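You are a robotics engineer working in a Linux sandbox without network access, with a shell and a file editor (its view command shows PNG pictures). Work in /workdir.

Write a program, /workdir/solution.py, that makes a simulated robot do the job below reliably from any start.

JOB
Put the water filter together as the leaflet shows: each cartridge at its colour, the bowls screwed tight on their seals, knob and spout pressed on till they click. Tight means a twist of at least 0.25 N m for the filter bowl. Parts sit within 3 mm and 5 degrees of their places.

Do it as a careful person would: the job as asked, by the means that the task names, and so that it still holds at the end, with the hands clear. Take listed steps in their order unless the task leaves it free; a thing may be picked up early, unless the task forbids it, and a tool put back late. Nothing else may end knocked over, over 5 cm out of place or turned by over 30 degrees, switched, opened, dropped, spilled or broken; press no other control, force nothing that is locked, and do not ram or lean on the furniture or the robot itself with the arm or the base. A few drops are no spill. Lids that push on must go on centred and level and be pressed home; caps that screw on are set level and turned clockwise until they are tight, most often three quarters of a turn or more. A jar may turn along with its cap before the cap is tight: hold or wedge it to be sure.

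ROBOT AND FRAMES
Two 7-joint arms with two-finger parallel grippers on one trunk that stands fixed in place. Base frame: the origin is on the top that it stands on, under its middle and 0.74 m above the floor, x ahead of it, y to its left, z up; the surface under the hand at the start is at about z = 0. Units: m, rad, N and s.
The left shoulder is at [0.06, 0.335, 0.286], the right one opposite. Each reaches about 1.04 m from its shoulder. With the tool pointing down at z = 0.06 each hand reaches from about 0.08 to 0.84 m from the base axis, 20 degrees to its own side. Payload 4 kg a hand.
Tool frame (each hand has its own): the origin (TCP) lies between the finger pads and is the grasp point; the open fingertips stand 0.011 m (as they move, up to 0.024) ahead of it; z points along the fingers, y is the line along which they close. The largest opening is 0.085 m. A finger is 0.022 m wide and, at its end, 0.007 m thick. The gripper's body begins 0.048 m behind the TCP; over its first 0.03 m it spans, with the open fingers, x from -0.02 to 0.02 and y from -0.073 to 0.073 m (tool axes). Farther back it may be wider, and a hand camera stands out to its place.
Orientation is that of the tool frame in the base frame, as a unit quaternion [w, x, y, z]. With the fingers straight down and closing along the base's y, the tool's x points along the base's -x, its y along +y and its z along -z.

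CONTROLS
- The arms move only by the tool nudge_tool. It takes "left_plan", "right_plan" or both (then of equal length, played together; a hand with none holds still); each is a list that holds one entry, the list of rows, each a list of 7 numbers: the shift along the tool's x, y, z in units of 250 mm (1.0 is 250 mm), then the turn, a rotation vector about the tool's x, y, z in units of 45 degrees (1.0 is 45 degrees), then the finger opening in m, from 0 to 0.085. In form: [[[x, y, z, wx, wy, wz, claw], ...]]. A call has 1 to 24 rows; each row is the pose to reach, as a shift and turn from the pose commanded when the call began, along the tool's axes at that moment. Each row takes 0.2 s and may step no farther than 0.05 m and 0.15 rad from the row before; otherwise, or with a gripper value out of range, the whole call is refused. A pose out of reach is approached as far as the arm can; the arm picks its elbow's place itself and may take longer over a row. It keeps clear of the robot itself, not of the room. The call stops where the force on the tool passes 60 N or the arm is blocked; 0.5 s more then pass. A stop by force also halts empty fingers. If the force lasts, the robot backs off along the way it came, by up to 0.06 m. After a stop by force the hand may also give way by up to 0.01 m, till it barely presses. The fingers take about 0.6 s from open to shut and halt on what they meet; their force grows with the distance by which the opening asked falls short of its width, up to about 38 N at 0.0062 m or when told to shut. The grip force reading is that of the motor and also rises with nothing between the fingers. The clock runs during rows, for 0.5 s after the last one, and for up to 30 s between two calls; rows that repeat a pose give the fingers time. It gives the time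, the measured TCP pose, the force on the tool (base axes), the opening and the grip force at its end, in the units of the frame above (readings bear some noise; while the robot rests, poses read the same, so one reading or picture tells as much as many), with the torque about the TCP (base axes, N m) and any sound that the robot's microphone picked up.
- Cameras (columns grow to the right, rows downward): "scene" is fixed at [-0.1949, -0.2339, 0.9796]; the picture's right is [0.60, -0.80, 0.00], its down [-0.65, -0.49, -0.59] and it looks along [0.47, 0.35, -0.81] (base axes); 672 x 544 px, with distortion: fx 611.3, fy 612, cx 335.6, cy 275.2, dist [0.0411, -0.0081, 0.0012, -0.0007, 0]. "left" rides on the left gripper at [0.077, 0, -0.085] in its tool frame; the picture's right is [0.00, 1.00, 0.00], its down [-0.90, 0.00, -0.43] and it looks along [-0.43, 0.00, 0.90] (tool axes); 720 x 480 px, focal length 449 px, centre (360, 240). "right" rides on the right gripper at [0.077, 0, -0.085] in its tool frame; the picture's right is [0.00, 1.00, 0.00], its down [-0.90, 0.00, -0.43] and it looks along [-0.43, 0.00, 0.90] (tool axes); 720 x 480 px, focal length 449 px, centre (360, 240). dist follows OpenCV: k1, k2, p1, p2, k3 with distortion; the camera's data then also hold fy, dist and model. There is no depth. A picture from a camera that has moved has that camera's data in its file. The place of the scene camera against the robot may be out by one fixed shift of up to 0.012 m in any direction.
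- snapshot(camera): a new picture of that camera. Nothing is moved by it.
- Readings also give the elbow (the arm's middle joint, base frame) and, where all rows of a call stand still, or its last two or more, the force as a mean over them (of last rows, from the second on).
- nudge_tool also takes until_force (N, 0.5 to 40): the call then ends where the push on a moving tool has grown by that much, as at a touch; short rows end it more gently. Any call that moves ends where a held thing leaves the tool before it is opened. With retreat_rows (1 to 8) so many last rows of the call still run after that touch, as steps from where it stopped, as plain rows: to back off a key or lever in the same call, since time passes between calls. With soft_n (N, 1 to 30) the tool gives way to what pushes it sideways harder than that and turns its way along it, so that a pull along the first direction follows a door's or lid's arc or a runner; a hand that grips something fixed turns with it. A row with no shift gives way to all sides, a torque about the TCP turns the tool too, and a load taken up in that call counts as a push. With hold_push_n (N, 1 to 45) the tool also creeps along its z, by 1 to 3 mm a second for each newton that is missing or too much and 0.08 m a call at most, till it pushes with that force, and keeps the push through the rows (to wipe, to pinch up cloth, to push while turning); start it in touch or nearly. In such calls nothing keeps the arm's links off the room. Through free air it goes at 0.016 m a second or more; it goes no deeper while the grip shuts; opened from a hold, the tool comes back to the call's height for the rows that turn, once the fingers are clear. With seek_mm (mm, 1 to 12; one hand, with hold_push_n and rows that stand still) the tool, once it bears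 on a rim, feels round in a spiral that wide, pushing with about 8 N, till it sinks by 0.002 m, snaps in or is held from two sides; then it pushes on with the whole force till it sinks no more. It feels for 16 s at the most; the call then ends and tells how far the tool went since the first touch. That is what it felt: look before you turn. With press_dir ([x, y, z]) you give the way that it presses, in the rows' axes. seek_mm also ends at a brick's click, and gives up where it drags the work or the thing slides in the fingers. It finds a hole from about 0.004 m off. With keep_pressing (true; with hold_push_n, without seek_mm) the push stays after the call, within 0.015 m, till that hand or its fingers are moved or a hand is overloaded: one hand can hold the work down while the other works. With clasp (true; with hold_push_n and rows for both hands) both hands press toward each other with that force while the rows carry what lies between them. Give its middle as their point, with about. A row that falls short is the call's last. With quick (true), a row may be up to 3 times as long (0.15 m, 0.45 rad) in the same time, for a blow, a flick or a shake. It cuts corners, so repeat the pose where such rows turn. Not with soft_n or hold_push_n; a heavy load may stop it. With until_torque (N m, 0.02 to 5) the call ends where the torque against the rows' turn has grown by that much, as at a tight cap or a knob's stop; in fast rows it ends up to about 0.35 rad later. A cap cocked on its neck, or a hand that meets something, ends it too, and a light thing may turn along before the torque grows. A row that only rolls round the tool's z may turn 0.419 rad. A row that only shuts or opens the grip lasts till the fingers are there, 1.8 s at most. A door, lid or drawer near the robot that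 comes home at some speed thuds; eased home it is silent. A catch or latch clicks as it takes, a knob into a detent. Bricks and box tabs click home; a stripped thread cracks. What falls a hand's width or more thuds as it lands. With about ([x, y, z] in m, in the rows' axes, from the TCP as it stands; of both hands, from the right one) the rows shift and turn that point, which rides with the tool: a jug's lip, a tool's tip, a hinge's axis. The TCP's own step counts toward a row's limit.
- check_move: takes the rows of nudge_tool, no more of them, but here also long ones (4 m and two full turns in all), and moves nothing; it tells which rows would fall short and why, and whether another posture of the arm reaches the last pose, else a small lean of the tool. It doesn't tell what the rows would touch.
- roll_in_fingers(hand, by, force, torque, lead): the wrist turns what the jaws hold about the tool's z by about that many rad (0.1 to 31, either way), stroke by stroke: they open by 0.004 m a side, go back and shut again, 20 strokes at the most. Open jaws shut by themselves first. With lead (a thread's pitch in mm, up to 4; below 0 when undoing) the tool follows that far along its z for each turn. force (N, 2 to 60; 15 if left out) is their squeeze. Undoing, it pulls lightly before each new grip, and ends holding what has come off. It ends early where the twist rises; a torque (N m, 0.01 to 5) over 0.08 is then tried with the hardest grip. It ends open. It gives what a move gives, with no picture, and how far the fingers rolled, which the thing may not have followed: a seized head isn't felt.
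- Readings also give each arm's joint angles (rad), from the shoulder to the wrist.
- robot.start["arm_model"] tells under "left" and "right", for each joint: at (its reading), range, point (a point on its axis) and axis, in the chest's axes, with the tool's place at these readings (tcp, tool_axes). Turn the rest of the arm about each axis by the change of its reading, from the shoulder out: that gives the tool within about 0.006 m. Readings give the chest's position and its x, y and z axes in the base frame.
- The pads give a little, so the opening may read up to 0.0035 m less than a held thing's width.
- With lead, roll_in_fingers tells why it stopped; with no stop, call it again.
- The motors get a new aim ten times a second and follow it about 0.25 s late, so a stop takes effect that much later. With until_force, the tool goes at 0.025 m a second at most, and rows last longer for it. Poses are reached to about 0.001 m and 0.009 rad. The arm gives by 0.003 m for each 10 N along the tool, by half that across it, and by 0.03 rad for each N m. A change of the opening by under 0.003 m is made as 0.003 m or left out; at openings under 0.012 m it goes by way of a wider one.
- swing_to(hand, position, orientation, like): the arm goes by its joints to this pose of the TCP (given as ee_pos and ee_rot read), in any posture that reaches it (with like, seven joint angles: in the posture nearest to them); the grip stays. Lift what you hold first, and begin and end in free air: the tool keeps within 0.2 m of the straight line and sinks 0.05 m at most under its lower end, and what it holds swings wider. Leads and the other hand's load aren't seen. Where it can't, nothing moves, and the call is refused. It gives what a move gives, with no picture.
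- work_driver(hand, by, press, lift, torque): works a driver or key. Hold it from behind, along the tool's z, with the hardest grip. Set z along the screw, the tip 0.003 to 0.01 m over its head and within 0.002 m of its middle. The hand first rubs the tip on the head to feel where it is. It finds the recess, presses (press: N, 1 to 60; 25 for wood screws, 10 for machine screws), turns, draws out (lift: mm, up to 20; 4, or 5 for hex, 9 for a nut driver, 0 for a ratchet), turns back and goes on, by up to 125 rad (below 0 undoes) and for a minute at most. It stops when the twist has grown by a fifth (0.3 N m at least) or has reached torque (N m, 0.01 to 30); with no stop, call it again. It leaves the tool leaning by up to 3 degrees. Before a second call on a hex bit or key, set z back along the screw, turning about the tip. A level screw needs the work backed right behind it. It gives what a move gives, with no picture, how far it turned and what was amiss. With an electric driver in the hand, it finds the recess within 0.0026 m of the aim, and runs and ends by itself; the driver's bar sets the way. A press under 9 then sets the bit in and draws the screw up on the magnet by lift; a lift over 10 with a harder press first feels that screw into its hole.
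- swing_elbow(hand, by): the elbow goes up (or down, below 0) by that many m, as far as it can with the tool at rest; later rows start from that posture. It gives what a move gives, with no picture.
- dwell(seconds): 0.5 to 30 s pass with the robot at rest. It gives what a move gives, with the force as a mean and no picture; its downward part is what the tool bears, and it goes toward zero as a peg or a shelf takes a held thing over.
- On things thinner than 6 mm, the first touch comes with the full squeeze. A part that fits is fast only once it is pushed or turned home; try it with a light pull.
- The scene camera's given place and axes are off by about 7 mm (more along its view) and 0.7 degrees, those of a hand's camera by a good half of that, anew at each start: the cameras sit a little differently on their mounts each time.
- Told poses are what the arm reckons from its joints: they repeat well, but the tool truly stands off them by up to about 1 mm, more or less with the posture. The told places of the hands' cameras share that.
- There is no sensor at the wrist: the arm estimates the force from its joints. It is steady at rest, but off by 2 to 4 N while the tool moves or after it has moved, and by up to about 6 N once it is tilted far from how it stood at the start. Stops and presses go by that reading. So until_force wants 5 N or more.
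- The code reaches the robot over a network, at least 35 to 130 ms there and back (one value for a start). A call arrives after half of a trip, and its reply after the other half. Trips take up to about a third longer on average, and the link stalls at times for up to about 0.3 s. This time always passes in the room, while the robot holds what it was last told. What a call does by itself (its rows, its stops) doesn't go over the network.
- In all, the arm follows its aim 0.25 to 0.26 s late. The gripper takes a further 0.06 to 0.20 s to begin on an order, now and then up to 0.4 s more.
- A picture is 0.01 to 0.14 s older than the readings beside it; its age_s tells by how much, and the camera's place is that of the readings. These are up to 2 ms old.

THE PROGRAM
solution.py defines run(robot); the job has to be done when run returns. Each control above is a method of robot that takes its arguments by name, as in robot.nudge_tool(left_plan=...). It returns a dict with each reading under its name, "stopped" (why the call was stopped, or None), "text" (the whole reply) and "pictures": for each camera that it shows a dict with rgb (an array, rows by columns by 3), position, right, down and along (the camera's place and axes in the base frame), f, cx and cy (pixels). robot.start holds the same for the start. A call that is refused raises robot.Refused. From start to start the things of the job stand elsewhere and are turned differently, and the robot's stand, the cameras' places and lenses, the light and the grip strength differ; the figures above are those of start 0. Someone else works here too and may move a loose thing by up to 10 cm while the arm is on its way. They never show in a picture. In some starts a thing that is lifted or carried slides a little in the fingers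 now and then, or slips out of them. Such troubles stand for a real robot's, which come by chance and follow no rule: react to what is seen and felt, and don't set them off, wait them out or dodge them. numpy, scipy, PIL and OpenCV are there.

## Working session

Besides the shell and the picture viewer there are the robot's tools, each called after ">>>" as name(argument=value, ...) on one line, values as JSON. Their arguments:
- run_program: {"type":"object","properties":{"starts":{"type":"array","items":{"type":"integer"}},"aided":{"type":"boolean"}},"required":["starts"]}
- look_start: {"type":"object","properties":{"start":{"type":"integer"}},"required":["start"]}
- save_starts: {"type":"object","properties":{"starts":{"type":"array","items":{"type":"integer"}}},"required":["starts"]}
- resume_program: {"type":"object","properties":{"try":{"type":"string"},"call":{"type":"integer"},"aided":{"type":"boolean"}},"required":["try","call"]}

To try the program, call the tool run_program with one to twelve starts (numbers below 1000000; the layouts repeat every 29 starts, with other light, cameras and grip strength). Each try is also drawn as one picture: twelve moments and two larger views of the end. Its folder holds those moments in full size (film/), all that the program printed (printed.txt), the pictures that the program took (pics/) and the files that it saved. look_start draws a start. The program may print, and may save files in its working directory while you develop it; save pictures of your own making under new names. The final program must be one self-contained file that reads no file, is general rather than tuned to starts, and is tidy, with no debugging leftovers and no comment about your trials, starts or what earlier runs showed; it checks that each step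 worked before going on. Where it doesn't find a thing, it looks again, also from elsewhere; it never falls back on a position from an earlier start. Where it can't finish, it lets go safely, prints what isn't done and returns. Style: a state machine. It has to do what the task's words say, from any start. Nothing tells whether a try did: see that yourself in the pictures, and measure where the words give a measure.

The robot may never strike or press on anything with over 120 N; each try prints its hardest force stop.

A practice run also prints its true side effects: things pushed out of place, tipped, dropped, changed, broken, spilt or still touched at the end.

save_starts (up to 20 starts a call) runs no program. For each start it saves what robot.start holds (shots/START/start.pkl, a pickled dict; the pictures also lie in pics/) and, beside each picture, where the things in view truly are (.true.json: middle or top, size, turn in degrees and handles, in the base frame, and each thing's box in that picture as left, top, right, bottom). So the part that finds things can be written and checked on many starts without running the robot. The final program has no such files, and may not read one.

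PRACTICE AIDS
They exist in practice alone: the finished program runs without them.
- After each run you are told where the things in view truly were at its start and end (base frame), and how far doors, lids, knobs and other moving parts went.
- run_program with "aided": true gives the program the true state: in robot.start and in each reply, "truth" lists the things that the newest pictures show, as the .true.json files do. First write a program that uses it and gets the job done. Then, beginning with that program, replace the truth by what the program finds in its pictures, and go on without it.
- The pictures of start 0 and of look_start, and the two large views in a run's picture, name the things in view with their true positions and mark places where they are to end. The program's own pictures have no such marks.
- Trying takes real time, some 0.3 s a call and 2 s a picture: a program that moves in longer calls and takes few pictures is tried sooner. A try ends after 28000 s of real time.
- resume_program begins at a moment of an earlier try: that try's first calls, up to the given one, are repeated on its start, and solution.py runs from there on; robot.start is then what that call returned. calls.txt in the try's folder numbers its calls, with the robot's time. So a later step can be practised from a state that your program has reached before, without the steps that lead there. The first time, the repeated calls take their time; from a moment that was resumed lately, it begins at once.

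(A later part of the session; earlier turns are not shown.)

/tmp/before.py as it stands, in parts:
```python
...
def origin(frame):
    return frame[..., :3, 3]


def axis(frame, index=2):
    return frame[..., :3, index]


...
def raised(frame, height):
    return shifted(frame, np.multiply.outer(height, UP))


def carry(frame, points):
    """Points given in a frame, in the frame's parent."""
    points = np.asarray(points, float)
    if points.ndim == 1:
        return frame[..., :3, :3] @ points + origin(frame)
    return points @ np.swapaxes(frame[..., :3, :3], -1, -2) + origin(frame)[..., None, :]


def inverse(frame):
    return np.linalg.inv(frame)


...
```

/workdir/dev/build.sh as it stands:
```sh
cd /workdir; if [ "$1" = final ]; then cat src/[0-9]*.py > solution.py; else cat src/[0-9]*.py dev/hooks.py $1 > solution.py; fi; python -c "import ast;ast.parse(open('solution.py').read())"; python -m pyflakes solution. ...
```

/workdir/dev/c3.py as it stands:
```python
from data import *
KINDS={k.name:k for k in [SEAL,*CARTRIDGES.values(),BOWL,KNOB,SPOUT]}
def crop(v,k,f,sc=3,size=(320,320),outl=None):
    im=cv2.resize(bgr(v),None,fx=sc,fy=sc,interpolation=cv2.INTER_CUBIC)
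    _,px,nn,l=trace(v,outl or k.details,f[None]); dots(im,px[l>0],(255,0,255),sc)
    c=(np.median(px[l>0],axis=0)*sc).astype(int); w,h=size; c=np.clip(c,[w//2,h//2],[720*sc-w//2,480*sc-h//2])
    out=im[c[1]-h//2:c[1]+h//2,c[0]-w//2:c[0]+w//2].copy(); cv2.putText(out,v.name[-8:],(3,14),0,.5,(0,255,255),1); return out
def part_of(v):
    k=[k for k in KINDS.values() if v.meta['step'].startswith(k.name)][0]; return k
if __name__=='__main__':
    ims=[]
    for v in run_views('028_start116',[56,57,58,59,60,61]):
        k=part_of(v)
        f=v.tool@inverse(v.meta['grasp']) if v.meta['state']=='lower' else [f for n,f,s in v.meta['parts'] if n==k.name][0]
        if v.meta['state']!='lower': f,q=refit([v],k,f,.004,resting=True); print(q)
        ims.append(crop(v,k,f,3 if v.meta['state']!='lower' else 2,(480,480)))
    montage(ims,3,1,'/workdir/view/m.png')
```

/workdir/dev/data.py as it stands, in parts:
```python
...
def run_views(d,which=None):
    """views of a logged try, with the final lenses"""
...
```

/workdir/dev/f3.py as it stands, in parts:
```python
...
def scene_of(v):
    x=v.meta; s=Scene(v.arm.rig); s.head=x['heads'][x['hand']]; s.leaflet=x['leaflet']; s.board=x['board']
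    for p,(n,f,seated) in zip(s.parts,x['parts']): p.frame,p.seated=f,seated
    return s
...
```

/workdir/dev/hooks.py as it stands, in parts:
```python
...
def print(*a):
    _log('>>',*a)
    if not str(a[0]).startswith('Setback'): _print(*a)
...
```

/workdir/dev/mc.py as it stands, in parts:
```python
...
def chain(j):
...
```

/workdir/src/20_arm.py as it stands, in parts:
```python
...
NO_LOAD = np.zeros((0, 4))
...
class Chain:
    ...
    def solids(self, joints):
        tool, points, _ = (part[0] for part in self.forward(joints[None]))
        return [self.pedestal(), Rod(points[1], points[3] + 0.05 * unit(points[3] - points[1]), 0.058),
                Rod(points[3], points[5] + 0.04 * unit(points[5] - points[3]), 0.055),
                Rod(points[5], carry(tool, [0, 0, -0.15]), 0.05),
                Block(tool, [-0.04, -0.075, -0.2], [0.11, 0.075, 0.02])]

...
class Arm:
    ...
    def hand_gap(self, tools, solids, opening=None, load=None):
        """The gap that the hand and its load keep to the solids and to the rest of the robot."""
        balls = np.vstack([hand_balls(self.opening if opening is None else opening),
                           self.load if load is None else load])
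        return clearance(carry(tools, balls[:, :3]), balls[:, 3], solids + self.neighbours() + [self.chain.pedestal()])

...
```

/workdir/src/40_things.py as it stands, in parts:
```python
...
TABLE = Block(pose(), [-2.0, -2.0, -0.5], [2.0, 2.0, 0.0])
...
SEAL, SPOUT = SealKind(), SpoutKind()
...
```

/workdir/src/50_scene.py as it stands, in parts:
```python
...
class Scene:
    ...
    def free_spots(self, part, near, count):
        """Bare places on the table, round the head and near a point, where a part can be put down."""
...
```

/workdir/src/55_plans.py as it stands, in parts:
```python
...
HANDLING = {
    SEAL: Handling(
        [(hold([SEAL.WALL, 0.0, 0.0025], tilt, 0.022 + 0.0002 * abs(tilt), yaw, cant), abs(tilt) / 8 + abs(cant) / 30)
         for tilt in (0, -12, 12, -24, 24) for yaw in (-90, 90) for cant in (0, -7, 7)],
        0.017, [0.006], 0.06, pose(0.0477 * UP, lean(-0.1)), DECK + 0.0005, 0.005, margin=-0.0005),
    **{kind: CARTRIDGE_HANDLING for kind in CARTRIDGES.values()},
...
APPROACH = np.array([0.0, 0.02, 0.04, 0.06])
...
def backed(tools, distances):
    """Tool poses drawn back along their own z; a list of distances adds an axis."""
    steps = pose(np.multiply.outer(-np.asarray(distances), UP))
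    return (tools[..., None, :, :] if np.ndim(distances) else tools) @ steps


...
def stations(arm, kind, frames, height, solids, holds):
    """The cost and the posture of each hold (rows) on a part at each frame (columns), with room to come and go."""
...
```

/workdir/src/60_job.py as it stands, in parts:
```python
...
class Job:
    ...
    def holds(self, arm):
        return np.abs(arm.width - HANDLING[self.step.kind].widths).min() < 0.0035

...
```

```bash
cd /workdir && grep -n "rub" src/50_scene.py && grep -n "def sink" -A9 src/60_job.py && grep -n "0.036 \* UP" -A2 src/55_plans.py && ls dev/_e.py 2>&1; pgrep -af python | head; cat dev/o_cap.py dev/o_d3.py dev/o_drop.py; cat dev/sb.sh
```

```text
199:        rub = np.maximum(min(gaps[0, 0], 0.0) - 0.003 - gaps.min(axis=1), 0.0)
200:        useful = (rub < 0.012) & (gaps[:, -1] > min(gaps[0, 0] + 0.008, 0.025))
201:        cost = 8 * norm(shifts) - 150 * gaps[:, -1] - 30 * gaps.mean(axis=1) + 1000 * rub
431:    def sink(self, arm, goal):
432-        """Lowers the held part until it bears on something; returns whether that is at the goal's height."""
433-        kind, height = self.step.kind, arm.feel(raised(goal, -0.012)) - 0.012
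434-        if height > HANDLING[kind].slack and kind in (KNOB, SPOUT) and self.on_head(self.move.target):
435-            arm.push(10, seek_mm=4)
436-            height = arm.tool[2, 3] - goal[2, 3]
437-        return -0.008 < height < HANDLING[kind].slack
438-
439-    def lower(self):
440-        """Measures how the part sits in the fingers, lowers it until it rests, and lets go."""
81:        + [(hold(0.036 * UP, sign * tilt, back, yaw), cost) for sign in (-1, 1) for yaw in (-90, 90)
82-           for tilt, back, cost in ((50, 0.0235, 3.0), (65, 0.021, 3.3))]
83-        + tube_holds(),
ls: cannot access 'dev/_e.py': No such file or directory
MOST_TRIES=5
_choose=Job.choose
def choose(self):
    return self.finish if self.rig.reading['clock']>2000 else _choose(self)
Job.choose=choose
_look=Job.look
def look(self,*a,**k):
    if _S['state']=='search' and _S.get('looks',0)>30: raise Setback('dev cap')
    r=_look(self,*a,**k)
    if _S['state']=='search': _S['looks']=_S.get('looks',0)+1
    return r
Job.look=look
import os as _os,re as _re,random as _rd
_n=int((_re.findall(r'start(\d+)',_os.getcwd()) or [0])[0])
_r=_rd.Random(_n)
_DROPSEL=lambda r:[(k,_r.choice(['lift','lift',0.15,0.3,0.5] if _n<475 else ['lift',0.2,0.4,0.6,0.75])) for k in ('cartridge','cartridge','bowl','knob','spout')]
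MOST_TRIES=9
def choose(self):
    return self.finish if self.rig.reading['clock']>3400 else _choose(self)
Job.choose=choose
def look(self,*a,**k):
    if _S['state']=='search' and _S.get('looks',0)>70: raise Setback('dev cap')
    r=_look(self,*a,**k)
    if _S['state']=='search': _S['looks']=_S.get('looks',0)+1
    return r
Job.look=look
# forced slips: (kind name, when); when: 'lift', a share of the carry, or 'over'
import os as _os
_DROPS=[('spout','lift'),('spout',0.5),('spout','over'),('knob',0.5),('knob','over'),('bowl',0.5),('bowl','over'),('white','over'),('black',0.7),('seal',0.6),('seal','over'),('green',0.4)]
_S['drop']=None
_run2=run
def run(robot):
    p=robot.start['pictures']['scene']['rgb']
    _S['drop']=list(_DROPSEL(robot))
    _run2(robot)
def _slip(job):
    arm=job.move.arm; _S['drop'].pop(0); arm.load=NO_LOAD; arm.grip(HANDLING[job.step.kind].opening+0.01); _log('   FORCED SLIP at',_mm(origin(arm.tool),0)); raise Slip('forced')
def _due(job): return _S['drop'] and _S['drop'][0][0] in job.step.kind.name
_bring=Job.bring
def bring(self):
    if _due(self):
        w=_S['drop'][0][1]; arm=self.move.arm
        if w=='lift': _slip(self)
        if w!='over':
            def play(path,*a,**k):
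                del arm.play; Arm.play(arm,path[:max(int(len(path)*w),1)],*a,**k); _slip(self)
            def swing(posture):
                del arm.swing; Arm.swing(arm,arm.joints+w*(posture-arm.joints)); _slip(self)
            self.park(arm.other); arm.play=play; arm.swing=swing
            try: return _bring(self)
            finally: arm.__dict__.pop('play',None); arm.__dict__.pop('swing',None)
    return _bring(self)
Job.bring=bring
_lower=Job.lower
def lower(self):
    if _due(self): _slip(self)
    return _lower(self)
Job.lower=lower
for d in /workdir/runs/$1*; do echo "== $(basename $d)"; awk '/\[.*\] #/{s=$0; sub(/.*\[/,"",s); sub(/\].*/,"",s)} /#[0-9]+$/{n=$NF} /FORCED|drag  #|hangs True|>> [^N]|!! [^t]|STAGING|Trace|Error/{ if ($0 !~ /put together/) print substr($0,1,150) "  {" s " " n "}"}' $d/log.txt; done
```

```bash
cd /workdir && sh dev/build.sh "dev/o_cap.py dev/o_d3.py dev/o_drop.py" && wc -l solution.py
```

```text
2544 solution.py
```

>>> run_program(starts=[475,480,463,485,486,487,488,489], aided=true)

```text
start 475: the program ran to its end; ended at 1140 s after 734 calls; force stops 0; side effects: none; picture: runs/064_start475/film.png
truly, at the start (base frame, m): rubber seal middle [0.209, 0.298, 0.023], turned -90.0 degrees; white cartridge middle [0.325, 0.389, 0.052], turned 162.0 degrees; rubber seal middle [0.209, 0.218, 0.023], turned -90.0 degrees; green cartridge middle [0.397, 0.516, 0.052], turned 84.0 degrees; rubber seal middle [0.209, 0.138, 0.023], turned -90.0 degrees; black cartridge middle [0.211, 0.443, 0.052], turned 120.0 degrees; filter bowl middle [0.242, -0.136, 0.028], turned 130.0 degrees; filter bowl middle [0.458, -0.264, 0.028], turned 42.0 degrees; filter bowl middle [0.281, -0.275, 0.028],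 turned 117.0 degrees; spout middle [0.209, 0.034, 0.086], turned 0.0 degrees; tap knob middle [0.258, -0.045, 0.013], turned -63.0 degrees; leaflet middle [0.571, 0.075, 0.133], turned -95.0 degrees; parts board middle [0.209, 0.186, 0.016], turned -90.0 degrees
truly, at the end (base frame, m): rubber seal middle [0.344, 0.052, 0.037], turned -95.0 degrees; white cartridge middle [0.344, 0.227, 0.086], turned 27.0 degrees; rubber seal middle [0.344, 0.228, 0.037], turned -91.0 degrees; green cartridge middle [0.345, 0.14, 0.086], turned 18.0 degrees; rubber seal middle [0.345, 0.14, 0.037], turned -86.0 degrees; black cartridge middle [0.345, 0.051, 0.086], turned 132.0 degrees; filter bowl middle [0.457, 0.021, 0.056], turned 6.0 degrees; filter bowl middle [0.458, -0.264, 0.028], turned 42.0 degrees; filter bowl middle [0.281, -0.275, 0.028], turned 117.0 degrees; spout middle [0.208, 0.034, 0.086], turned 1.0 degrees; tap knob middle [0.258, -0.045, 0.013], turned -63.0 degrees
Not done: bowl at the white neck, bowl at the green neck, bowl at the black neck, knob, spout, finding the bowl, finding the bowl, finding the bowl.
setbacks 5

start 480: the program ran to its end; ended at 1246 s after 713 calls; force stops 0; side effects: none; picture: runs/064_start480/film.png
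truly, at the start (base frame, m): rubber seal middle [0.404, -0.135, 0.023], turned 1.0 degrees; white cartridge middle [0.325, 0.113, 0.052], turned -33.0 degrees; rubber seal middle [0.484, -0.133, 0.023], turned 1.0 degrees; green cartridge middle [0.253, 0.111, 0.052], turned -177.0 degrees; rubber seal middle [0.564, -0.132, 0.023], turned 1.0 degrees; black cartridge middle [0.263, -0.131, 0.052], turned 59.0 degrees; filter bowl middle [0.668, -0.269, 0.028], turned -2.0 degrees; filter bowl middle [0.781, 0.087, 0.028], turned 165.0 degrees; filter bowl middle [0.982, 0.056, 0.028], turned -58.0 degrees; spout middle [0.668, -0.13, 0.086], turned 91.0 degrees; tap knob middle [0.744, -0.143, 0.013], turned 157.0 degrees; parts board middle [0.516, -0.133, 0.016], turned 1.0 degrees; leaflet middle [0.523, 0.31, 0.133], turned 3.0 degrees
truly, at the end (base frame, m): 
Not done: spout.
setbacks 13

start 463: the program ran to its end; ended at 1491 s after 763 calls; force stops 0; side effects: none; picture: runs/064_start463/film.png
truly, at the start (base frame, m): rubber seal middle [0.186, 0.251, 0.023], turned -76.0 degrees; white cartridge middle [0.385, 0.346, 0.052], turned 29.0 degrees; rubber seal middle [0.206, 0.173, 0.023], turned -76.0 degrees; green cartridge middle [0.316, 0.389, 0.052], turned -99.0 degrees; rubber seal middle [0.226, 0.096, 0.023], turned -76.0 degrees; black cartridge middle [0.343, 0.478, 0.052], turned -32.0 degrees; filter bowl middle [0.324, -0.188, 0.028], turned -59.0 degrees; filter bowl middle [0.507, -0.124, 0.028], turned 71.0 degrees; filter bowl middle [0.384, -0.331, 0.028], turned -157.0 degrees; spout middle [0.252, -0.006, 0.086], turned 14.0 degrees; tap knob middle [0.296, -0.079, 0.013], turned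 -3.0 degrees; parts board middle [0.214, 0.142, 0.016], turned -76.0 degrees; leaflet middle [0.651, 0.166, 0.133], turned -94.0 degrees
truly, at the end (base frame, m): rubber seal middle [0.395, 0.052, 0.037], turned -88.0 degrees; white cartridge middle [0.395, 0.229, 0.086], turned -21.0 degrees; rubber seal middle [0.395, 0.228, 0.037], turned -72.0 degrees; green cartridge middle [0.395, 0.139, 0.086], turned -71.0 degrees; rubber seal middle [0.394, 0.14, 0.037], turned -77.0 degrees; black cartridge middle [0.395, 0.051, 0.086], turned -134.0 degrees; filter bowl middle [0.395, 0.14, 0.093], turned -46.0 degrees; filter bowl middle [0.395, 0.228, 0.093], turned 59.0 degrees; filter bowl middle [0.395, 0.052, 0.093], turned 150.0 degrees; spout middle [0.385, -0.035, 0.111], turned -90.0 degrees; tap knob middle [0.368, -0.035, 0.055], turned 74.0 degrees
The water filter is put together.
setbacks 6

start 485: the program ran to its end; ended at 1742 s after 901 calls; force stops 0; side effects: none; picture: runs/064_start485/film.png
truly, at the start (base frame, m): rubber seal middle [0.218, 0.276, 0.023], turned -86.0 degrees; white cartridge middle [0.484, 0.329, 0.052], turned 94.0 degrees; rubber seal middle [0.224, 0.196, 0.023], turned -86.0 degrees; green cartridge middle [0.348, 0.44, 0.052], turned 0.0 degrees; rubber seal middle [0.229, 0.116, 0.023], turned -86.0 degrees; black cartridge middle [0.223, 0.401, 0.052], turned -150.0 degrees; filter bowl middle [0.119, -0.098, 0.028], turned 147.0 degrees; filter bowl middle [0.508, -0.167, 0.028], turned 55.0 degrees; filter bowl middle [0.36, -0.239, 0.028], turned -61.0 degrees; spout middle [0.237, 0.012, 0.086], turned 4.0 degrees; tap knob middle [0.303, -0.063, 0.013], turned -167.0 degrees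; leaflet middle [0.629, 0.154, 0.133], turned -93.0 degrees; parts board middle [0.226, 0.164, 0.016], turned -86.0 degrees
truly, at the end (base frame, m): rubber seal middle [0.394, 0.052, 0.037], turned -108.0 degrees; white cartridge middle [0.396, 0.228, 0.086], turned 99.0 degrees; rubber seal middle [0.394, 0.227, 0.036], turned -87.0 degrees; green cartridge middle [0.395, 0.141, 0.086], turned -62.0 degrees; rubber seal middle [0.394, 0.14, 0.037], turned -90.0 degrees; black cartridge middle [0.394, 0.052, 0.086], turned -106.0 degrees; filter bowl middle [0.395, 0.228, 0.092], turned -8.0 degrees; filter bowl middle [0.395, 0.052, 0.093], turned -49.0 degrees; filter bowl middle [0.395, 0.14, 0.093], turned 85.0 degrees; spout middle [0.385, -0.035, 0.111], turned -91.0 degrees; tap knob middle [0.368, -0.035, 0.055], turned 89.0 degrees
The water filter is put together.
setbacks 8

start 486: the program ran to its end; ended at 2075 s after 1070 calls; force stops 0; side effects: none; picture: runs/064_start486/film.png
truly, at the start (base frame, m): rubber seal middle [0.229, 0.318, 0.023], turned -80.0 degrees; white cartridge middle [0.459, 0.414, 0.052], turned -46.0 degrees; rubber seal middle [0.242, 0.239, 0.023], turned -80.0 degrees; green cartridge middle [0.258, 0.504, 0.052], turned -31.0 degrees; rubber seal middle [0.256, 0.16, 0.023], turned -80.0 degrees; black cartridge middle [0.395, 0.378, 0.052], turned 117.0 degrees; filter bowl middle [0.299, -0.283, 0.028], turned -107.0 degrees; filter bowl middle [0.411, -0.147, 0.028], turned 95.0 degrees; filter bowl middle [0.439, -0.306, 0.028], turned 8.0 degrees; spout middle [0.273, 0.057, 0.086], turned 10.0 degrees; tap knob middle [0.244, -0.132, 0.013], turned -159.0 degrees; leaflet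 middle [0.621, 0.114, 0.133], turned -92.0 degrees; parts board middle [0.247, 0.207, 0.016], turned -80.0 degrees
truly, at the end (base frame, m): rubber seal middle [0.394, 0.053, 0.037], turned -96.0 degrees; white cartridge middle [0.395, 0.227, 0.086], turned -105.0 degrees; rubber seal middle [0.394, 0.228, 0.037], turned -82.0 degrees; green cartridge middle [0.394, 0.14, 0.086], turned -102.0 degrees; rubber seal middle [0.395, 0.14, 0.037], turned -80.0 degrees; black cartridge middle [0.395, 0.052, 0.086], turned 75.0 degrees; filter bowl middle [0.395, 0.14, 0.093], turned 152.0 degrees; filter bowl middle [0.395, 0.228, 0.093], turned 61.0 degrees; filter bowl middle [0.395, 0.052, 0.093], turned 117.0 degrees; spout middle [0.385, -0.035, 0.111], turned -91.0 degrees; tap knob middle [0.368, -0.035, 0.055], turned -93.0 degrees
The water filter is put together.
setbacks 6

start 487: the program ran to its end; ended at 1670 s after 827 calls; force stops 0; side effects: none; picture: runs/064_start487/film.png
truly, at the start (base frame, m): rubber seal middle [0.145, 0.199, 0.023], turned -74.0 degrees; white cartridge middle [0.275, 0.333, 0.052], turned -109.0 degrees; rubber seal middle [0.167, 0.123, 0.023], turned -74.0 degrees; green cartridge middle [0.206, 0.374, 0.052], turned -95.0 degrees; rubber seal middle [0.19, 0.046, 0.023], turned -74.0 degrees; black cartridge middle [0.295, 0.243, 0.052], turned -132.0 degrees; filter bowl middle [0.208, -0.308, 0.028], turned -85.0 degrees; filter bowl middle [0.515, -0.187, 0.028], turned 124.0 degrees; filter bowl middle [0.45, -0.328, 0.028], turned 161.0 degrees; spout middle [0.219, -0.054, 0.086], turned 16.0 degrees; tap knob middle [0.245, -0.158, 0.013], turned 142.0 degrees; leaflet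 middle [0.583, 0.112, 0.133], turned -97.0 degrees
truly, at the end (base frame, m): rubber seal middle [0.344, 0.002, 0.037], turned -87.0 degrees; white cartridge middle [0.344, 0.178, 0.086], turned -121.0 degrees; rubber seal middle [0.344, 0.178, 0.037], turned -76.0 degrees; green cartridge middle [0.345, 0.09, 0.086], turned -125.0 degrees; rubber seal middle [0.344, 0.09, 0.037], turned -85.0 degrees; black cartridge middle [0.346, 0.002, 0.086], turned -163.0 degrees; filter bowl middle [0.345, 0.09, 0.093], turned -175.0 degrees; filter bowl middle [0.345, 0.178, 0.093], turned 82.0 degrees; filter bowl middle [0.345, 0.002, 0.093], turned -153.0 degrees; spout middle [0.335, -0.085, 0.111], turned -90.0 degrees; tap knob middle [0.318, -0.085, 0.055], turned -59.0 degrees
The water filter is put together.
setbacks 6

start 488: the program ran to its end; ended at 1013 s after 651 calls; force stops 0; side effects: wf bowl1 on the floor; wf bowl2 on the floor; picture: runs/064_start488/film.png
truly, at the start (base frame, m): rubber seal middle [0.212, 0.103, 0.023], turned -82.0 degrees; white cartridge middle [0.476, 0.131, 0.052], turned 118.0 degrees; rubber seal middle [0.224, 0.024, 0.023], turned -82.0 degrees; green cartridge middle [0.55, 0.31, 0.052], turned -130.0 degrees; rubber seal middle [0.236, -0.056, 0.023], turned -82.0 degrees; black cartridge middle [0.404, 0.174, 0.052], turned -156.0 degrees; filter bowl middle [0.226, -0.336, 0.028], turned -142.0 degrees; filter bowl middle [0.443, -0.384, 0.029], turned 94.0 degrees; filter bowl middle [0.419, -0.522, 0.028], turned 38.0 degrees; spout middle [0.251, -0.159, 0.086], turned 8.0 degrees; tap knob middle [0.333, -0.232, 0.013], turned 95.0 degrees; leaflet middle [0.623, -0.099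, 0.133], turned -93.0 degrees; parts board middle [0.228, -0.008, 0.016], turned -82.0 degrees
truly, at the end (base frame, m): rubber seal middle [0.394, 0.028, 0.037], turned -90.0 degrees; white cartridge middle [0.396, 0.028, 0.086], turned 109.0 degrees; rubber seal middle [0.394, -0.06, 0.037], turned -90.0 degrees; green cartridge middle [0.395, -0.06, 0.086], turned -179.0 degrees; rubber seal middle [0.395, -0.148, 0.037], turned -138.0 degrees; black cartridge middle [0.395, -0.148, 0.086], turned 22.0 degrees; filter bowl middle [0.226, -0.336, 0.028], turned -142.0 degrees; spout middle [0.254, -0.158, 0.086], turned 9.0 degrees; tap knob middle [0.333, -0.232, 0.013], turned 95.0 degrees
Not done: bowl at the black neck, bowl at the green neck, bowl at the white neck, knob, spout, finding the bowl.
setbacks 4

start 489: the program ran to its end; ended at 1669 s after 860 calls; force stops 0; side effects: none; picture: runs/064_start489/film.png
truly, at the start (base frame, m): rubber seal middle [0.253, 0.291, 0.023], turned -86.0 degrees; white cartridge middle [0.493, 0.415, 0.052], turned -68.0 degrees; rubber seal middle [0.259, 0.211, 0.023], turned -86.0 degrees; green cartridge middle [0.388, 0.443, 0.052], turned -75.0 degrees; rubber seal middle [0.265, 0.131, 0.023], turned -86.0 degrees; black cartridge middle [0.376, 0.353, 0.052], turned 91.0 degrees; filter bowl middle [0.269, -0.225, 0.028], turned -96.0 degrees; filter bowl middle [0.435, -0.163, 0.028], turned -103.0 degrees; filter bowl middle [0.385, -0.321, 0.028], turned -172.0 degrees; spout middle [0.272, 0.027, 0.086], turned 4.0 degrees; tap knob middle [0.319, -0.155, 0.013], turned 55.0 degrees; leaflet middle [0.639, 0.115, 0.133], turned -89.0 degrees; parts board middle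 [0.261, 0.179, 0.016], turned -86.0 degrees
truly, at the end (base frame, m): 
The water filter is put together.
setbacks 9
```

```bash
cd /workdir && sh dev/sb.sh 064 | cut -c1-190
```

```text
== 064_start463
 446.3    FORCED SLIP at [384.0, 346.0, 140.0]  {white cartridge at the white neck #41}
 446.3 >> Setback in bring: forced.  {white cartridge at the white neck #41}
 474.0    FORCED SLIP at [390.0, 317.0, 200.0]  {white cartridge at the white neck #47}
 474.0 >> Setback in bring: forced.  {white cartridge at the white neck #47}
 600.2    FORCED SLIP at [453.0, -60.0, 187.0]  {bowl at the white neck #67}
 600.2 >> Setback in bring: forced.  {bowl at the white neck #67}
 630.8 drag  #71  {bowl at the white neck #71}
 667.2 drag  #74  {bowl at the white neck #74}
 875.4 >> Setback in pick: the bowl is not where it was.  {bowl at the green neck #82}
 883.4    left hold [8.0, 0.0, 59.0] tilt 65 STAGING [235.0, -200.0, -1.0] cpu 1.1  {bowl at the green neck #86}
1239.8    FORCED SLIP at [294.0, -80.0, 77.0]  {knob #98}
1239.8 >> Setback in bring: forced.  {knob #98}
1271.5    left hold [21.0, 0.0, 13.0] tilt 90 STAGING [287.0, -80.0, 13.0] cpu 0.4  {knob #103}
1425.5    FORCED SLIP at [247.0, 11.0, 189.0]  {spout #112}
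1425.5 >> Setback in bring: forced.  {spout #112}
== 064_start475
 499.4    FORCED SLIP at [328.0, 389.0, 139.0]  {white cartridge at the white neck #45}
 499.4 >> Setback in bring: forced.  {white cartridge at the white neck #45}
 511.8    left hold [18.0, 0.0, 112.0] tilt 50 STAGING [347.0, 400.0, -0.0] cpu 0.9  {white cartridge at the white neck #50}
 523.2 >> Setback in pick: the part slipped out of the left hand.  {white cartridge at the white neck #50}
 540.6    right hold [19.0, 0.0, 87.0] tilt 70 STAGING [347.0, 400.0, -0.0] cpu 1.0  {white cartridge at the white neck #55}
 570.0    FORCED SLIP at [263.0, 283.0, 86.0]  {white cartridge at the white neck #55}
 570.0 >> Setback in bring: forced.  {white cartridge at the white neck #55}
 599.2    left hold [18.0, 0.0, 112.0] tilt 50 STAGING [347.0, 400.0, -0.0] cpu 0.9  {white cartridge at the white neck #60}
 610.9 >> Setback in pick: the part slipped out of the left hand.  {white cartridge at the white neck #60}
 624.2    left hold [18.0, 0.0, 95.0] tilt 50 STAGING [347.0, 400.0, -0.0] cpu 0.9  {white cartridge at the white neck #65}
 791.4    FORCED SLIP at [357.0, 142.0, 287.0]  {bowl at the white neck #87}
 791.4 >> Setback in bring: forced.  {bowl at the white neck #87}
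== 064_start480
 315.2    FORCED SLIP at [477.0, -54.0, 160.0]  {black cartridge at the black neck #44}
 315.2 >> Setback in bring: forced.  {black cartridge at the black neck #44}
 353.0    FORCED SLIP at [568.0, 20.0, 199.0]  {black cartridge at the black neck #49}
 353.0 >> Setback in bring: forced.  {black cartridge at the black neck #49}
 371.9    right hold [-18.0, 0.0, 50.0] tilt -50 STAGING [249.0, -36.0, -1.0] cpu 1.1  {black cartridge at the black neck #53}
 523.9    left hold [8.0, 0.0, 59.0] tilt 65 STAGING [249.0, -36.0, -1.0] cpu 1.0  {bowl at the black neck #72}
 544.1    FORCED SLIP at [768.0, 134.0, 262.0]  {bowl at the black neck #73}
 544.1 >> Setback in bring: forced.  {bowl at the black neck #73}
 566.8 drag  #77  {bowl at the black neck #77}
 586.6    left hold [-12.0, 0.0, 71.0] tilt -85 STAGING [302.0, -36.0, 28.0] cpu 0.4  {bowl at the black neck #80}
1083.7    FORCED SLIP at [743.0, -150.0, 220.0]  {knob #97}
1083.7 >> Setback in bring: forced.  {knob #97}
1175.5    FORCED SLIP at [672.0, -21.0, 200.0]  {spout #108}
1175.5 >> Setback in bring: forced.  {spout #108}
1187.9 >> Setback in plan: no hand can bring the spout to its place.  {spout #112}
1194.6 >> Setback in plan: no hand can bring the spout to its place.  {spout #114}
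1201.8 >> Setback in plan: no hand can bring the spout to its place.  {spout #116}
1209.0 >> Setback in plan: no hand can bring the spout to its place.  {spout #118}
1215.9 >> Setback in plan: no hand can bring the spout to its place.  {spout #120}
1222.9 >> Setback in plan: no hand can bring the spout to its place.  {spout #122}
1230.8 >> Setback in plan: no hand can bring the spout to its place.  {spout #124}
1239.1 >> Setback in plan: no hand can bring the spout to its place.  {spout #126}
== 064_start485
 455.3    FORCED SLIP at [470.0, 310.0, 193.0]  {white cartridge at the white neck #42}
 455.3 >> Setback in bring: forced.  {white cartridge at the white neck #42}
 492.1    FORCED SLIP at [457.0, 294.0, 192.0]  {white cartridge at the white neck #47}
 492.1 >> Setback in bring: forced.  {white cartridge at the white neck #47}
 634.8 >> Setback in pick: the part slipped out of the right hand.  {bowl at the white neck #66}
 666.4    FORCED SLIP at [575.0, -221.0, 262.0]  {bowl at the white neck #72}
 666.4 >> Setback in bring: forced.  {bowl at the white neck #72}
1196.8    FORCED SLIP at [341.0, -48.0, 108.0]  {knob #92}
1196.8 >> Setback in bring: forced.  {knob #92}
1224.3    right hold [-14.0, 0.0, -1.0] tilt -130 STAGING [188.0, -68.0, 13.0] cpu 0.8  {knob #96}
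1283.3 >> Setback in pick: the part slipped out of the left hand.  {knob #100}
1313.4    right hold [-14.0, 0.0, -1.0] tilt -130 STAGING [327.0, -159.0, 13.0] cpu 1.3  {knob #105}
1463.1    FORCED SLIP at [301.0, 15.0, 220.0]  {spout #116}
1463.1 >> Setback in bring: forced.  {spout #116}
1476.8    left hold [0.0, -22.0, 121.0] tilt -35 STAGING [326.0, -159.0, 10.0] cpu 0.6  {spout #120}
1503.5 >> Setback in pick: the part slipped out of the left hand.  {spout #120}
1564.9    left hold [-0.0, -21.0, 97.0] tilt -45 STAGING [326.0, -159.0, 10.0] cpu 0.6  {spout #131}
== 064_start486
 460.5    FORCED SLIP at [453.0, 378.0, 192.0]  {white cartridge at the white neck #42}
 460.5 >> Setback in bring: forced.  {white cartridge at the white neck #42}
 489.8    FORCED SLIP at [452.0, 378.0, 191.0]  {white cartridge at the white neck #47}
 489.8 >> Setback in bring: forced.  {white cartridge at the white neck #47}
 622.4    FORCED SLIP at [433.0, 114.0, 287.0]  {bowl at the white neck #67}
 622.4 >> Setback in bring: forced.  {bowl at the white neck #67}
1094.9 >> Setback in lower: the bowl does not go down into its place.  {bowl at the white neck #129}
1640.7    FORCED SLIP at [305.0, -91.0, 107.0]  {knob #153}
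1640.7 >> Setback in bring: forced.  {knob #153}
1673.1    left hold [-14.0, 0.0, -1.0] tilt -130 STAGING [327.0, -159.0, 13.0] cpu 2.5  {knob #157}
1847.5    FORCED SLIP at [269.0, 73.0, 318.0]  {spout #168}
1847.5 >> Setback in bring: forced.  {spout #168}
1876.5    left hold [61.0, -22.0, 121.0] tilt 137 STAGING [286.0, -79.0, 10.0] cpu 0.7  {spout #172}
== 064_start487
 459.2    FORCED SLIP at [323.0, 217.0, 235.0]  {white cartridge at the white neck #43}
 459.2 >> Setback in bring: forced.  {white cartridge at the white neck #43}
 491.0    FORCED SLIP at [293.0, 255.0, 226.0]  {white cartridge at the white neck #48}
 491.0 >> Setback in bring: forced.  {white cartridge at the white neck #48}
 506.1    left hold [-18.0, 0.0, 95.0] tilt -50 STAGING [344.0, 390.0, -0.0] cpu 1.0  {white cartridge at the white neck #52}
 663.8 >> Setback in pick: the part slipped out of the right hand.  {black cartridge at the black neck #66}
 767.4    FORCED SLIP at [529.0, -178.0, 192.0]  {bowl at the white neck #77}
 767.4 >> Setback in bring: forced.  {bowl at the white neck #77}
 954.4    left hold [0.0, 0.0, 60.0] tilt -90 STAGING [197.0, -244.0, 28.0] cpu 1.3  {bowl at the green neck #85}
1349.7    FORCED SLIP at [243.0, -159.0, 77.0]  {knob #97}
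1349.7 >> Setback in bring: forced.  {knob #97}
1378.0    left hold [14.0, 0.0, -1.0] tilt 130 STAGING [212.0, -130.0, 13.0] cpu 0.7  {knob #102}
1518.0    FORCED SLIP at [240.0, -41.0, 215.0]  {spout #113}
1518.0 >> Setback in bring: forced.  {spout #113}
== 064_start488
 149.4 >> Setback in pick: the fingers closed to 0.000 m, which is not the seal.  {seal at the black neck #17}
 317.7    FORCED SLIP at [405.0, 172.0, 140.0]  {black cartridge at the black neck #42}
 317.7 >> Setback in bring: forced.  {black cartridge at the black neck #42}
 364.5    FORCED SLIP at [420.0, -60.0, 201.0]  {black cartridge at the black neck #48}
 364.5 >> Setback in bring: forced.  {black cartridge at the black neck #48}
 391.0    right hold [19.0, 0.0, 87.0] tilt 70 STAGING [356.0, 199.0, 1.0] cpu 0.9  {black cartridge at the black neck #52}
 616.1    FORCED SLIP at [419.0, -292.0, 240.0]  {bowl at the black neck #72}
 616.1 >> Setback in bring: forced.  {bowl at the black neck #72}
== 064_start489
 326.7 >> Setback in pick: the fingers met something on their way to the seal.  {seal at the green neck #28}
 534.1    FORCED SLIP at [482.0, 377.0, 192.0]  {white cartridge at the white neck #46}
 534.1 >> Setback in bring: forced.  {white cartridge at the white neck #46}
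 564.0    FORCED SLIP at [401.0, 293.0, 175.0]  {white cartridge at the white neck #51}
 564.0 >> Setback in bring: forced.  {white cartridge at the white neck #51}
 654.9    left hold [-19.0, 0.0, 104.0] tilt -70 STAGING [354.0, 440.0, -1.0] cpu 1.3  {black cartridge at the black neck #67}
 754.0    FORCED SLIP at [432.0, 73.0, 290.0]  {bowl at the white neck #77}
 754.0 >> Setback in bring: forced.  {bowl at the white neck #77}
 783.4 >> Setback in pick: the bowl is not where it was.  {bowl at the white neck #81}
 824.9 >> Setback in pick: the fingers met something on their way to the bowl.  {bowl at the white neck #84}
1336.5    FORCED SLIP at [358.0, -66.0, 108.0]  {knob #100}
1336.5 >> Setback in bring: forced.  {knob #100}
1367.0    right hold [-14.0, 0.0, -1.0] tilt -130 STAGING [188.0, -29.0, 13.0] cpu 0.7  {knob #104}
1403.5 >> Setback in bring: the part slipped out of the right hand.  {knob #105}
1416.9    right hold [21.0, 0.0, 13.0] tilt 90 STAGING [148.0, 109.0, 13.0] cpu 1.1  {knob #109}
1516.9    FORCED SLIP at [271.0, 45.0, 188.0]  {spout #118}
1516.9 >> Setback in bring: forced.  {spout #118}
```

```bash
cd /workdir && grep -n -B14 -A50 "FORCED" runs/064_start475/log.txt | tail -75 | cut -c1-170; echo ======; grep -n -B14 -A40 "FORCED" runs/064_start488/log.txt | tail -60 | cut -c1-170
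```

```text
221- 666.2    feel short 0.8 z 87.9
222- 668.7    width 0.0357 34.9
223- 668.7 bring  #70
224- 671.1 lower  #70
225- 671.1    hand ['l'] expected err [3.1, -0.4, -0.3] tilt 0/180 fitted err [2.2, -0.6, 0.5] tilt 0/180
226- 677.8    feel short 12.6 z 121.6
227- 679.9 check  #71
228- 681.8    sits share 0.89 moved 0.9 0.1 home err [2.6, 0.6, -0.3] tilt 0/180
229- 681.8 examine [green cartridge at the green neck] #72
--
259- 750.5 check  #81
260- 752.8    sits share 0.87 moved 1.0 0.1 home err [1.2, 0.6, -0.3] tilt 0/0
261- 752.8 examine [bowl at the white neck] #82
262- 758.0    measure 2 0.76 UNSURE
263- 764.5    measure 3 0.71 UNSURE
264- 769.2    measure 4 0.75 
265- 769.2    err [1.2, -0.8, 0.5] tilt 90/90 yawerr -0
266- 769.2 plan  #86
267- 769.2    left hold [0.0, 0.0, 72.0] tilt -50 on head cpu 0.3
268- 769.2 pick  #86
269- 777.1    offset [0.3, 0.6, -0.0] err [1.5, -0.2, 0.5] tilt 90/90 yawerr -0
270- 783.3    feel short 0.4 z 28.3
271- 785.8    width 0.0563 36.4
272- 785.8 bring  #87
273: 791.4    FORCED SLIP at [357.0, 142.0, 287.0]
274- 791.4 >> Setback in bring: forced.
275- 791.4    LOSE bowl err [1.5, -0.2, 0.5] tilt 90/90 yawerr -0
276- 791.4 recover  #87
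277- 792.2 search  #87
278- 813.6    swing 
279- 818.4    swing 
280- 825.6    swing 
281- 828.6    swing 
282- 837.8    swing 
283- 840.5    swing 
284- 843.2    swing 
285- 851.9    swing 
286- 854.5    swing 
287- 857.1    swing 
288- 886.6    swing 
289- 890.5    swing 
290- 917.7    swing 
291- 922.3    swing 
292- 925.8    swing 
293- 928.8    swing 
294- 931.8    swing 
295- 959.4    swing 
296- 962.2    swing 
297- 994.1    LOSE bowl err [2.1, -9.7, -12.1] tilt 90/90 yawerr 180
298- 994.1    LOSE bowl err [-6.3, 8.6, 0.5] tilt 90/90 yawerr -180
299- 994.1    LOSE bowl err [-1.1, -2.3, 0.5] tilt 90/90 yawerr -180
300-1001.7    swing 
301-1004.4    swing 
302-1007.2    swing 
303-1016.4    swing 
304-1019.5    swing 
305-1038.7    swing 
306-1043.2    swing 
307-1045.7    swing 
308-1048.1    swing 
309-1051.0    swing 
310-1053.8    swing 
311-1056.7    swing 
312-1060.6    swing 
313-1064.2    swing 
314-1067.1    swing 
315-1070.0    swing 
316-1073.3    swing 
317-1075.9    swing 
318-1076.8    lost []
319-1076.8 examine [bowl at the white neck] #136
320-1083.9    swing 
321-1086.7    swing 
322-1089.0    LOSE bowl err [37.6, -283.1, 0.5] tilt 90/90 yawerr -127
323-1089.0 search  #137
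======
167- 464.6 lower  #57
168- 464.6    hand ['l'] expected err [-0.1, 0.1, 0.4] tilt 0/180 fitted err [-0.6, 0.6, -1.1] tilt 0/180
169- 470.4    feel short 12.1 z 123.0
170- 472.7 check  #58
--
206- 576.2    feel short 12.7 z 124.4
207- 578.6 check  #68
208- 580.0    sits share 0.80 moved 0.7 0.4 home err [-1.6, 0.3, -0.7] tilt 0/0
209- 580.0 examine [bowl at the black neck] #69
210- 595.8    measure 2 0.90 
211- 595.8    err [-0.8, -1.6, -0.5] tilt 90/91 yawerr 180
212- 595.8 plan  #71
213- 595.8    right hold [12.0, 0.0, 71.0] tilt 85 on head cpu 0.2
214- 595.8 pick  #71
215- 603.2    offset [0.8, 0.0, 0.0] err [-0.0, -1.5, -0.5] tilt 90/91 yawerr 180
216- 608.4    feel short 0.7 z 40.0
217- 611.2    width 0.0552 46.2
218- 611.2 bring  #72
219- 616.1   !! thud None 
220: 616.1    FORCED SLIP at [419.0, -292.0, 240.0]
221- 616.1 >> Setback in bring: forced.
222- 616.1    LOSE bowl err [-0.0, -1.5, -0.5] tilt 90/91 yawerr 180
223- 616.1 recover  #72
224- 617.0 search  #72
225- 619.1   !! thud, thud, thud None 
226- 623.6    LOSE bowl err [192.6, -187.4, 0.5] tilt 90/90 yawerr 180
227- 641.9    swing 
228- 644.7    swing 
229- 651.8    swing 
230- 654.5    swing 
231- 657.0    swing 
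232- 678.7    swing 
233- 681.0    swing 
234- 720.6    swing 
235- 723.1    swing 
236- 726.1    swing 
237- 731.6    swing 
238- 734.7    swing 
239- 737.6    swing 
240- 795.3    swing 
241- 798.4    swing 
242- 813.9    LOSE bowl err [1.3, -2.3, 0.5] tilt 90/90 yawerr -180
243- 856.9    swing 
244- 859.7    swing 
245- 862.5    swing 
246- 865.9    swing 
247- 868.6    swing 
248- 871.4    swing 
249- 921.2    swing 
250- 924.0    swing 
251- 926.9    swing 
252- 945.9    swing 
253- 949.1    swing 
254- 952.3    swing 
255- 963.6    swing 
256- 966.3    swing 
257- 969.1    swing 
258- 975.8    swing 
259- 978.4    swing 
260- 981.1    swing 
```

```bash
cd /workdir && tail -60 runs/064_start480/log.txt | head -30 | cut -c1-170; cd dev; cat c6.py | head -30; python c6.py 064_start480:110,111,112,113
```

```text
1168.4    hangs False [0.0, 1.0] []
1169.5    width 0.0074 50.8
1169.5 bring  #108
1175.5   !! thud None 
1175.5    FORCED SLIP at [672.0, -21.0, 200.0]
1175.5 >> Setback in bring: forced.
1175.5    LOSE spout at [665.0, -131.0, 86.0] tilt 2
1175.5 recover  #108
1177.1 search  #108
1181.9    lost []
1181.9 examine [spout] #110
1187.9    measure 2 0.74 
1187.9    at [667.0, -58.0, 7.0] tilt 93
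1187.9 plan  #112
1187.9 >> Setback in plan: no hand can bring the spout to its place.
1187.9 recover  #112
1190.1 examine [spout] #112
1194.6    measure 2 0.75 
1194.6    at [667.0, -58.0, 7.0] tilt 93
1194.6 plan  #114
1194.6 >> Setback in plan: no hand can bring the spout to its place.
1194.6 recover  #114
1196.9 examine [spout] #114
1201.8    measure 2 0.77 
1201.8    at [668.0, -58.0, 7.0] tilt 93
1201.8 plan  #116
1201.8 >> Setback in plan: no hand can bring the spout to its place.
1201.8 recover  #116
1205.0 examine [spout] #116
1209.0    measure 2 0.77 
from c3 import *
ims=[]
for a in sys.argv[1:]:
    d,ii=a.split(':')
    for v in run_views(d,[int(i) for i in ii.split(',')]):
        im=bgr(v); cv2.putText(im,v.name[-8:]+' '+v.meta['state'],(3,18),0,.6,(0,255,255),2); ims.append(im)
montage(ims,3 if len(ims)>4 else 2,0.7 if len(ims)>4 else 1,'/workdir/view/m.png')
```

View /workdir/view/m.png

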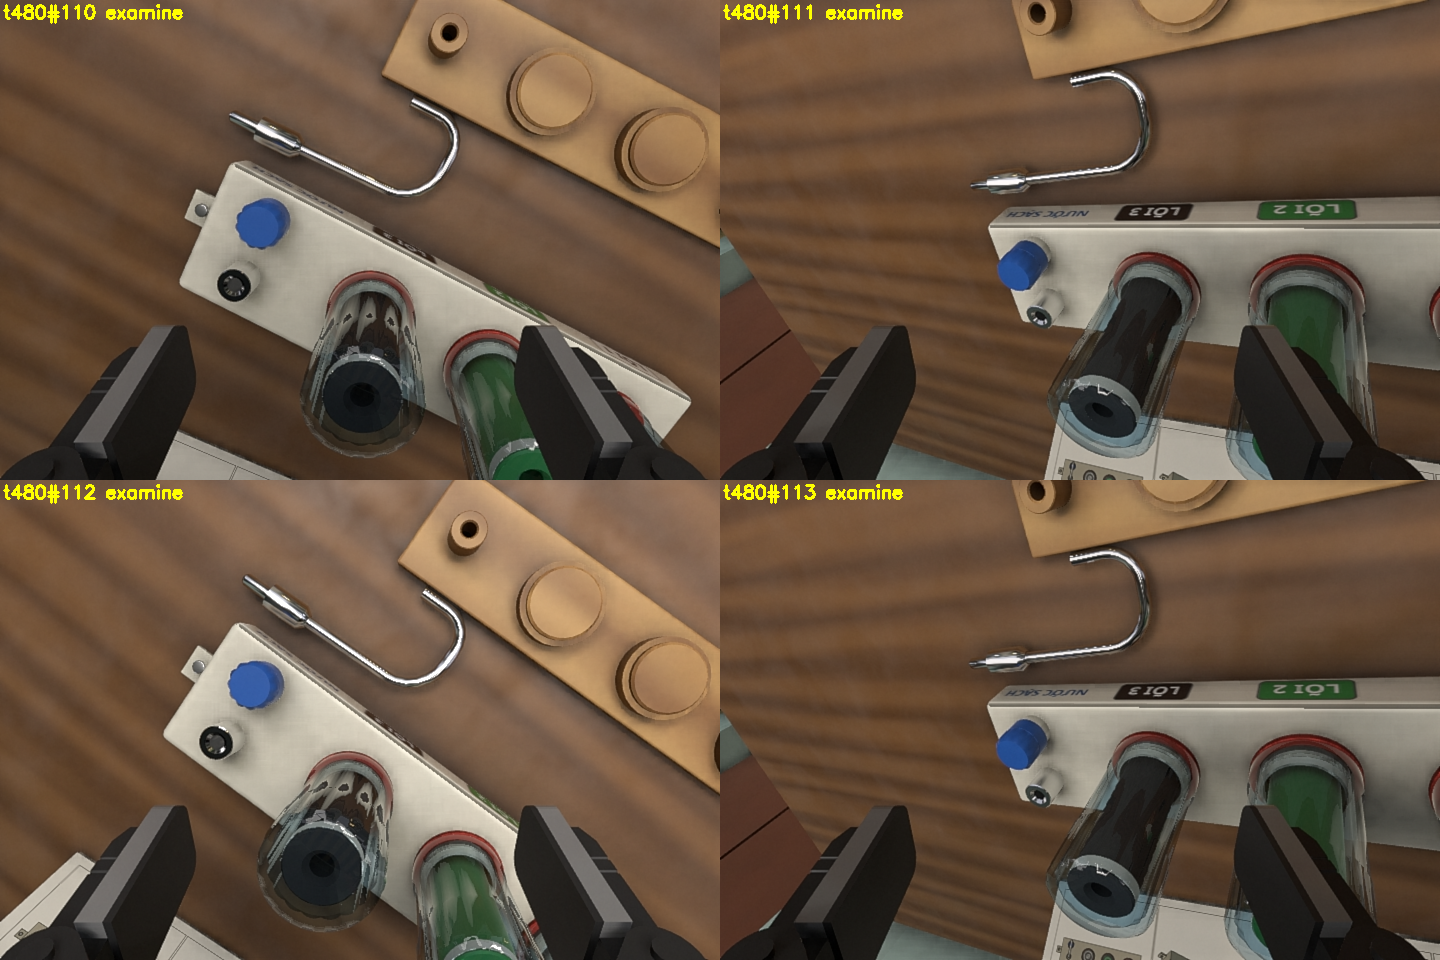

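```bash
cd /workdir/dev && cat > z3.py <<'EOF'
from f3 import *
v=list(run_views('064_start480',[113]))[0]
s=scene_of(v); p=s.spout; arms=list(v.arm.rig.arms.values())
H=HANDLING[SPOUT]; solids=s.solids(p)
print(len(H.holds), (carry(inverse(s.head),p.middle)*1000).round(), [a.chain.shoulder for a in arms])
spots=s.free_spots(p,p.middle,6); print((np.array(spots)*1000).round())
for a in arms:
    tools=p.frame@H.holds
    shut=a.hand_gap(tools,[TABLE],H.widths[0],NO_LOAD)>H.margin
    poses=np.concatenate([backed(tools,APPROACH),raised(tools[:,None],np.array([.025,.05]))],axis=1)
    g=a.hand_gap(poses,solids,H.opening,NO_LOAD).min(axis=1)
    c,_=stations(a,SPOUT,p.frame[None],.05,solids,H.holds)
    print(a.name,'table ok',shut.sum(),'hand ok',(shut&(g>H.margin)).sum(),'arm ok',np.isfinite(c).sum())
    for i in np.flatnonzero(shut&(g>-.003)): print('   ',i,(origin(H.holds[i])*1000).round(),'cost %.1f'%H.costs[i],'gap %.1f'%(g[i]*1000),'z',axis(tools[i]).round(2),'x',axis(tools[i],0).round(2),c[i])
EOF
python z3.py; sed -n 1,400p ../src/20_arm.py | grep -n "def strain" -A32
```

```text
290 [141. -74.   7.] [array([0.060232, 0.329976, 0.2858  ]), array([ 0.059968, -0.330024,  0.2858  ])]
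[[ 209.    4.   -1.]
 [ 209. -116.   -1.]
 [ 209.  124.   -1.]
 [ 809. -116.   -1.]
 [ 889.    4.   -1.]
 [ 889.  124.   -1.]]
left table ok 14 hand ok 0 arm ok 0
    78 [ 0. 21. 97.] cost 5.5 gap -1.9 z [ 0.05  0.   -1.  ] x [-1.   -0.04 -0.05] [inf]
    96 [ 0. 21. 97.] cost 5.5 gap -1.9 z [ 0.05  0.   -1.  ] x [1.   0.04 0.05] [inf]
    155 [ 11.  21. 140.] cost 5.8 gap 0.2 z [ 0.05  0.   -1.  ] x [-0.57 -0.82 -0.03] [inf]
right table ok 14 hand ok 0 arm ok 0
    78 [ 0. 21. 97.] cost 5.5 gap -1.9 z [ 0.05  0.   -1.  ] x [-1.   -0.04 -0.05] [inf]
    96 [ 0. 21. 97.] cost 5.5 gap -1.9 z [ 0.05  0.   -1.  ] x [1.   0.04 0.05] [inf]
    155 [ 11.  21. 140.] cost 5.8 gap 0.2 z [ 0.05  0.   -1.  ] x [-0.57 -0.82 -0.03] [inf]
374:    def strain(self, tools, solids, opening, load=NO_LOAD, margin=0.002):
375-        """The cost of holding each row of poses (k, n, 4, 4), endless where it can't be, and the first postures."""
376-        cost, postures = np.full(len(tools), np.inf), np.zeros((len(tools), 7))
377-        wrists = norm(origin(tools) - WRIST_BACK * axis(tools) - self.chain.shoulder)
378-        able = np.flatnonzero(((wrists > 0.24) & (wrists < 0.74)).all(axis=1))
379-        gap = self.hand_gap(tools[able], solids, opening, load).min(axis=1)
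380-        able, gap = able[gap > margin], gap[gap > margin]
381-        if len(able):
382-            joints, room = self.chain.solve(tools[able, 0])
383-            rest, short = self.chain.follow(joints, tools[able])
384-            room = np.minimum(room, np.where(short.max(axis=1) < 0.002, self.chain.room(rest).min(axis=1), -1.0))
385-            links = self.link_gap(rest, solids).min(axis=1)
386-            price = 3 * ramp(gap, 0.016, 0.0) + 2 * ramp(room, 0.35, 0.0) + ramp(links, 0.04, 0.0)
387-            price += self.rig.whim * self.rig.chance.random(len(able))
388-            cost[able], postures[able] = np.where((room > 0.045) & (links > 0.008), price, np.inf), joints
389-        return cost, postures
390-
391-
392-class Rig:
393-    """The robot with its latest reading. Whim blurs the costs of poses, so that a second try goes another way."""
394-
395-    def __init__(self, robot):
396-        self.robot, self.reading, self.clicks = robot, robot.start, 0
397-        self.whim, self.chance = 0.0, np.random.default_rng(0)
398-        self.arms = {name: Arm(self, name) for name in HANDS}
399-
400-
```

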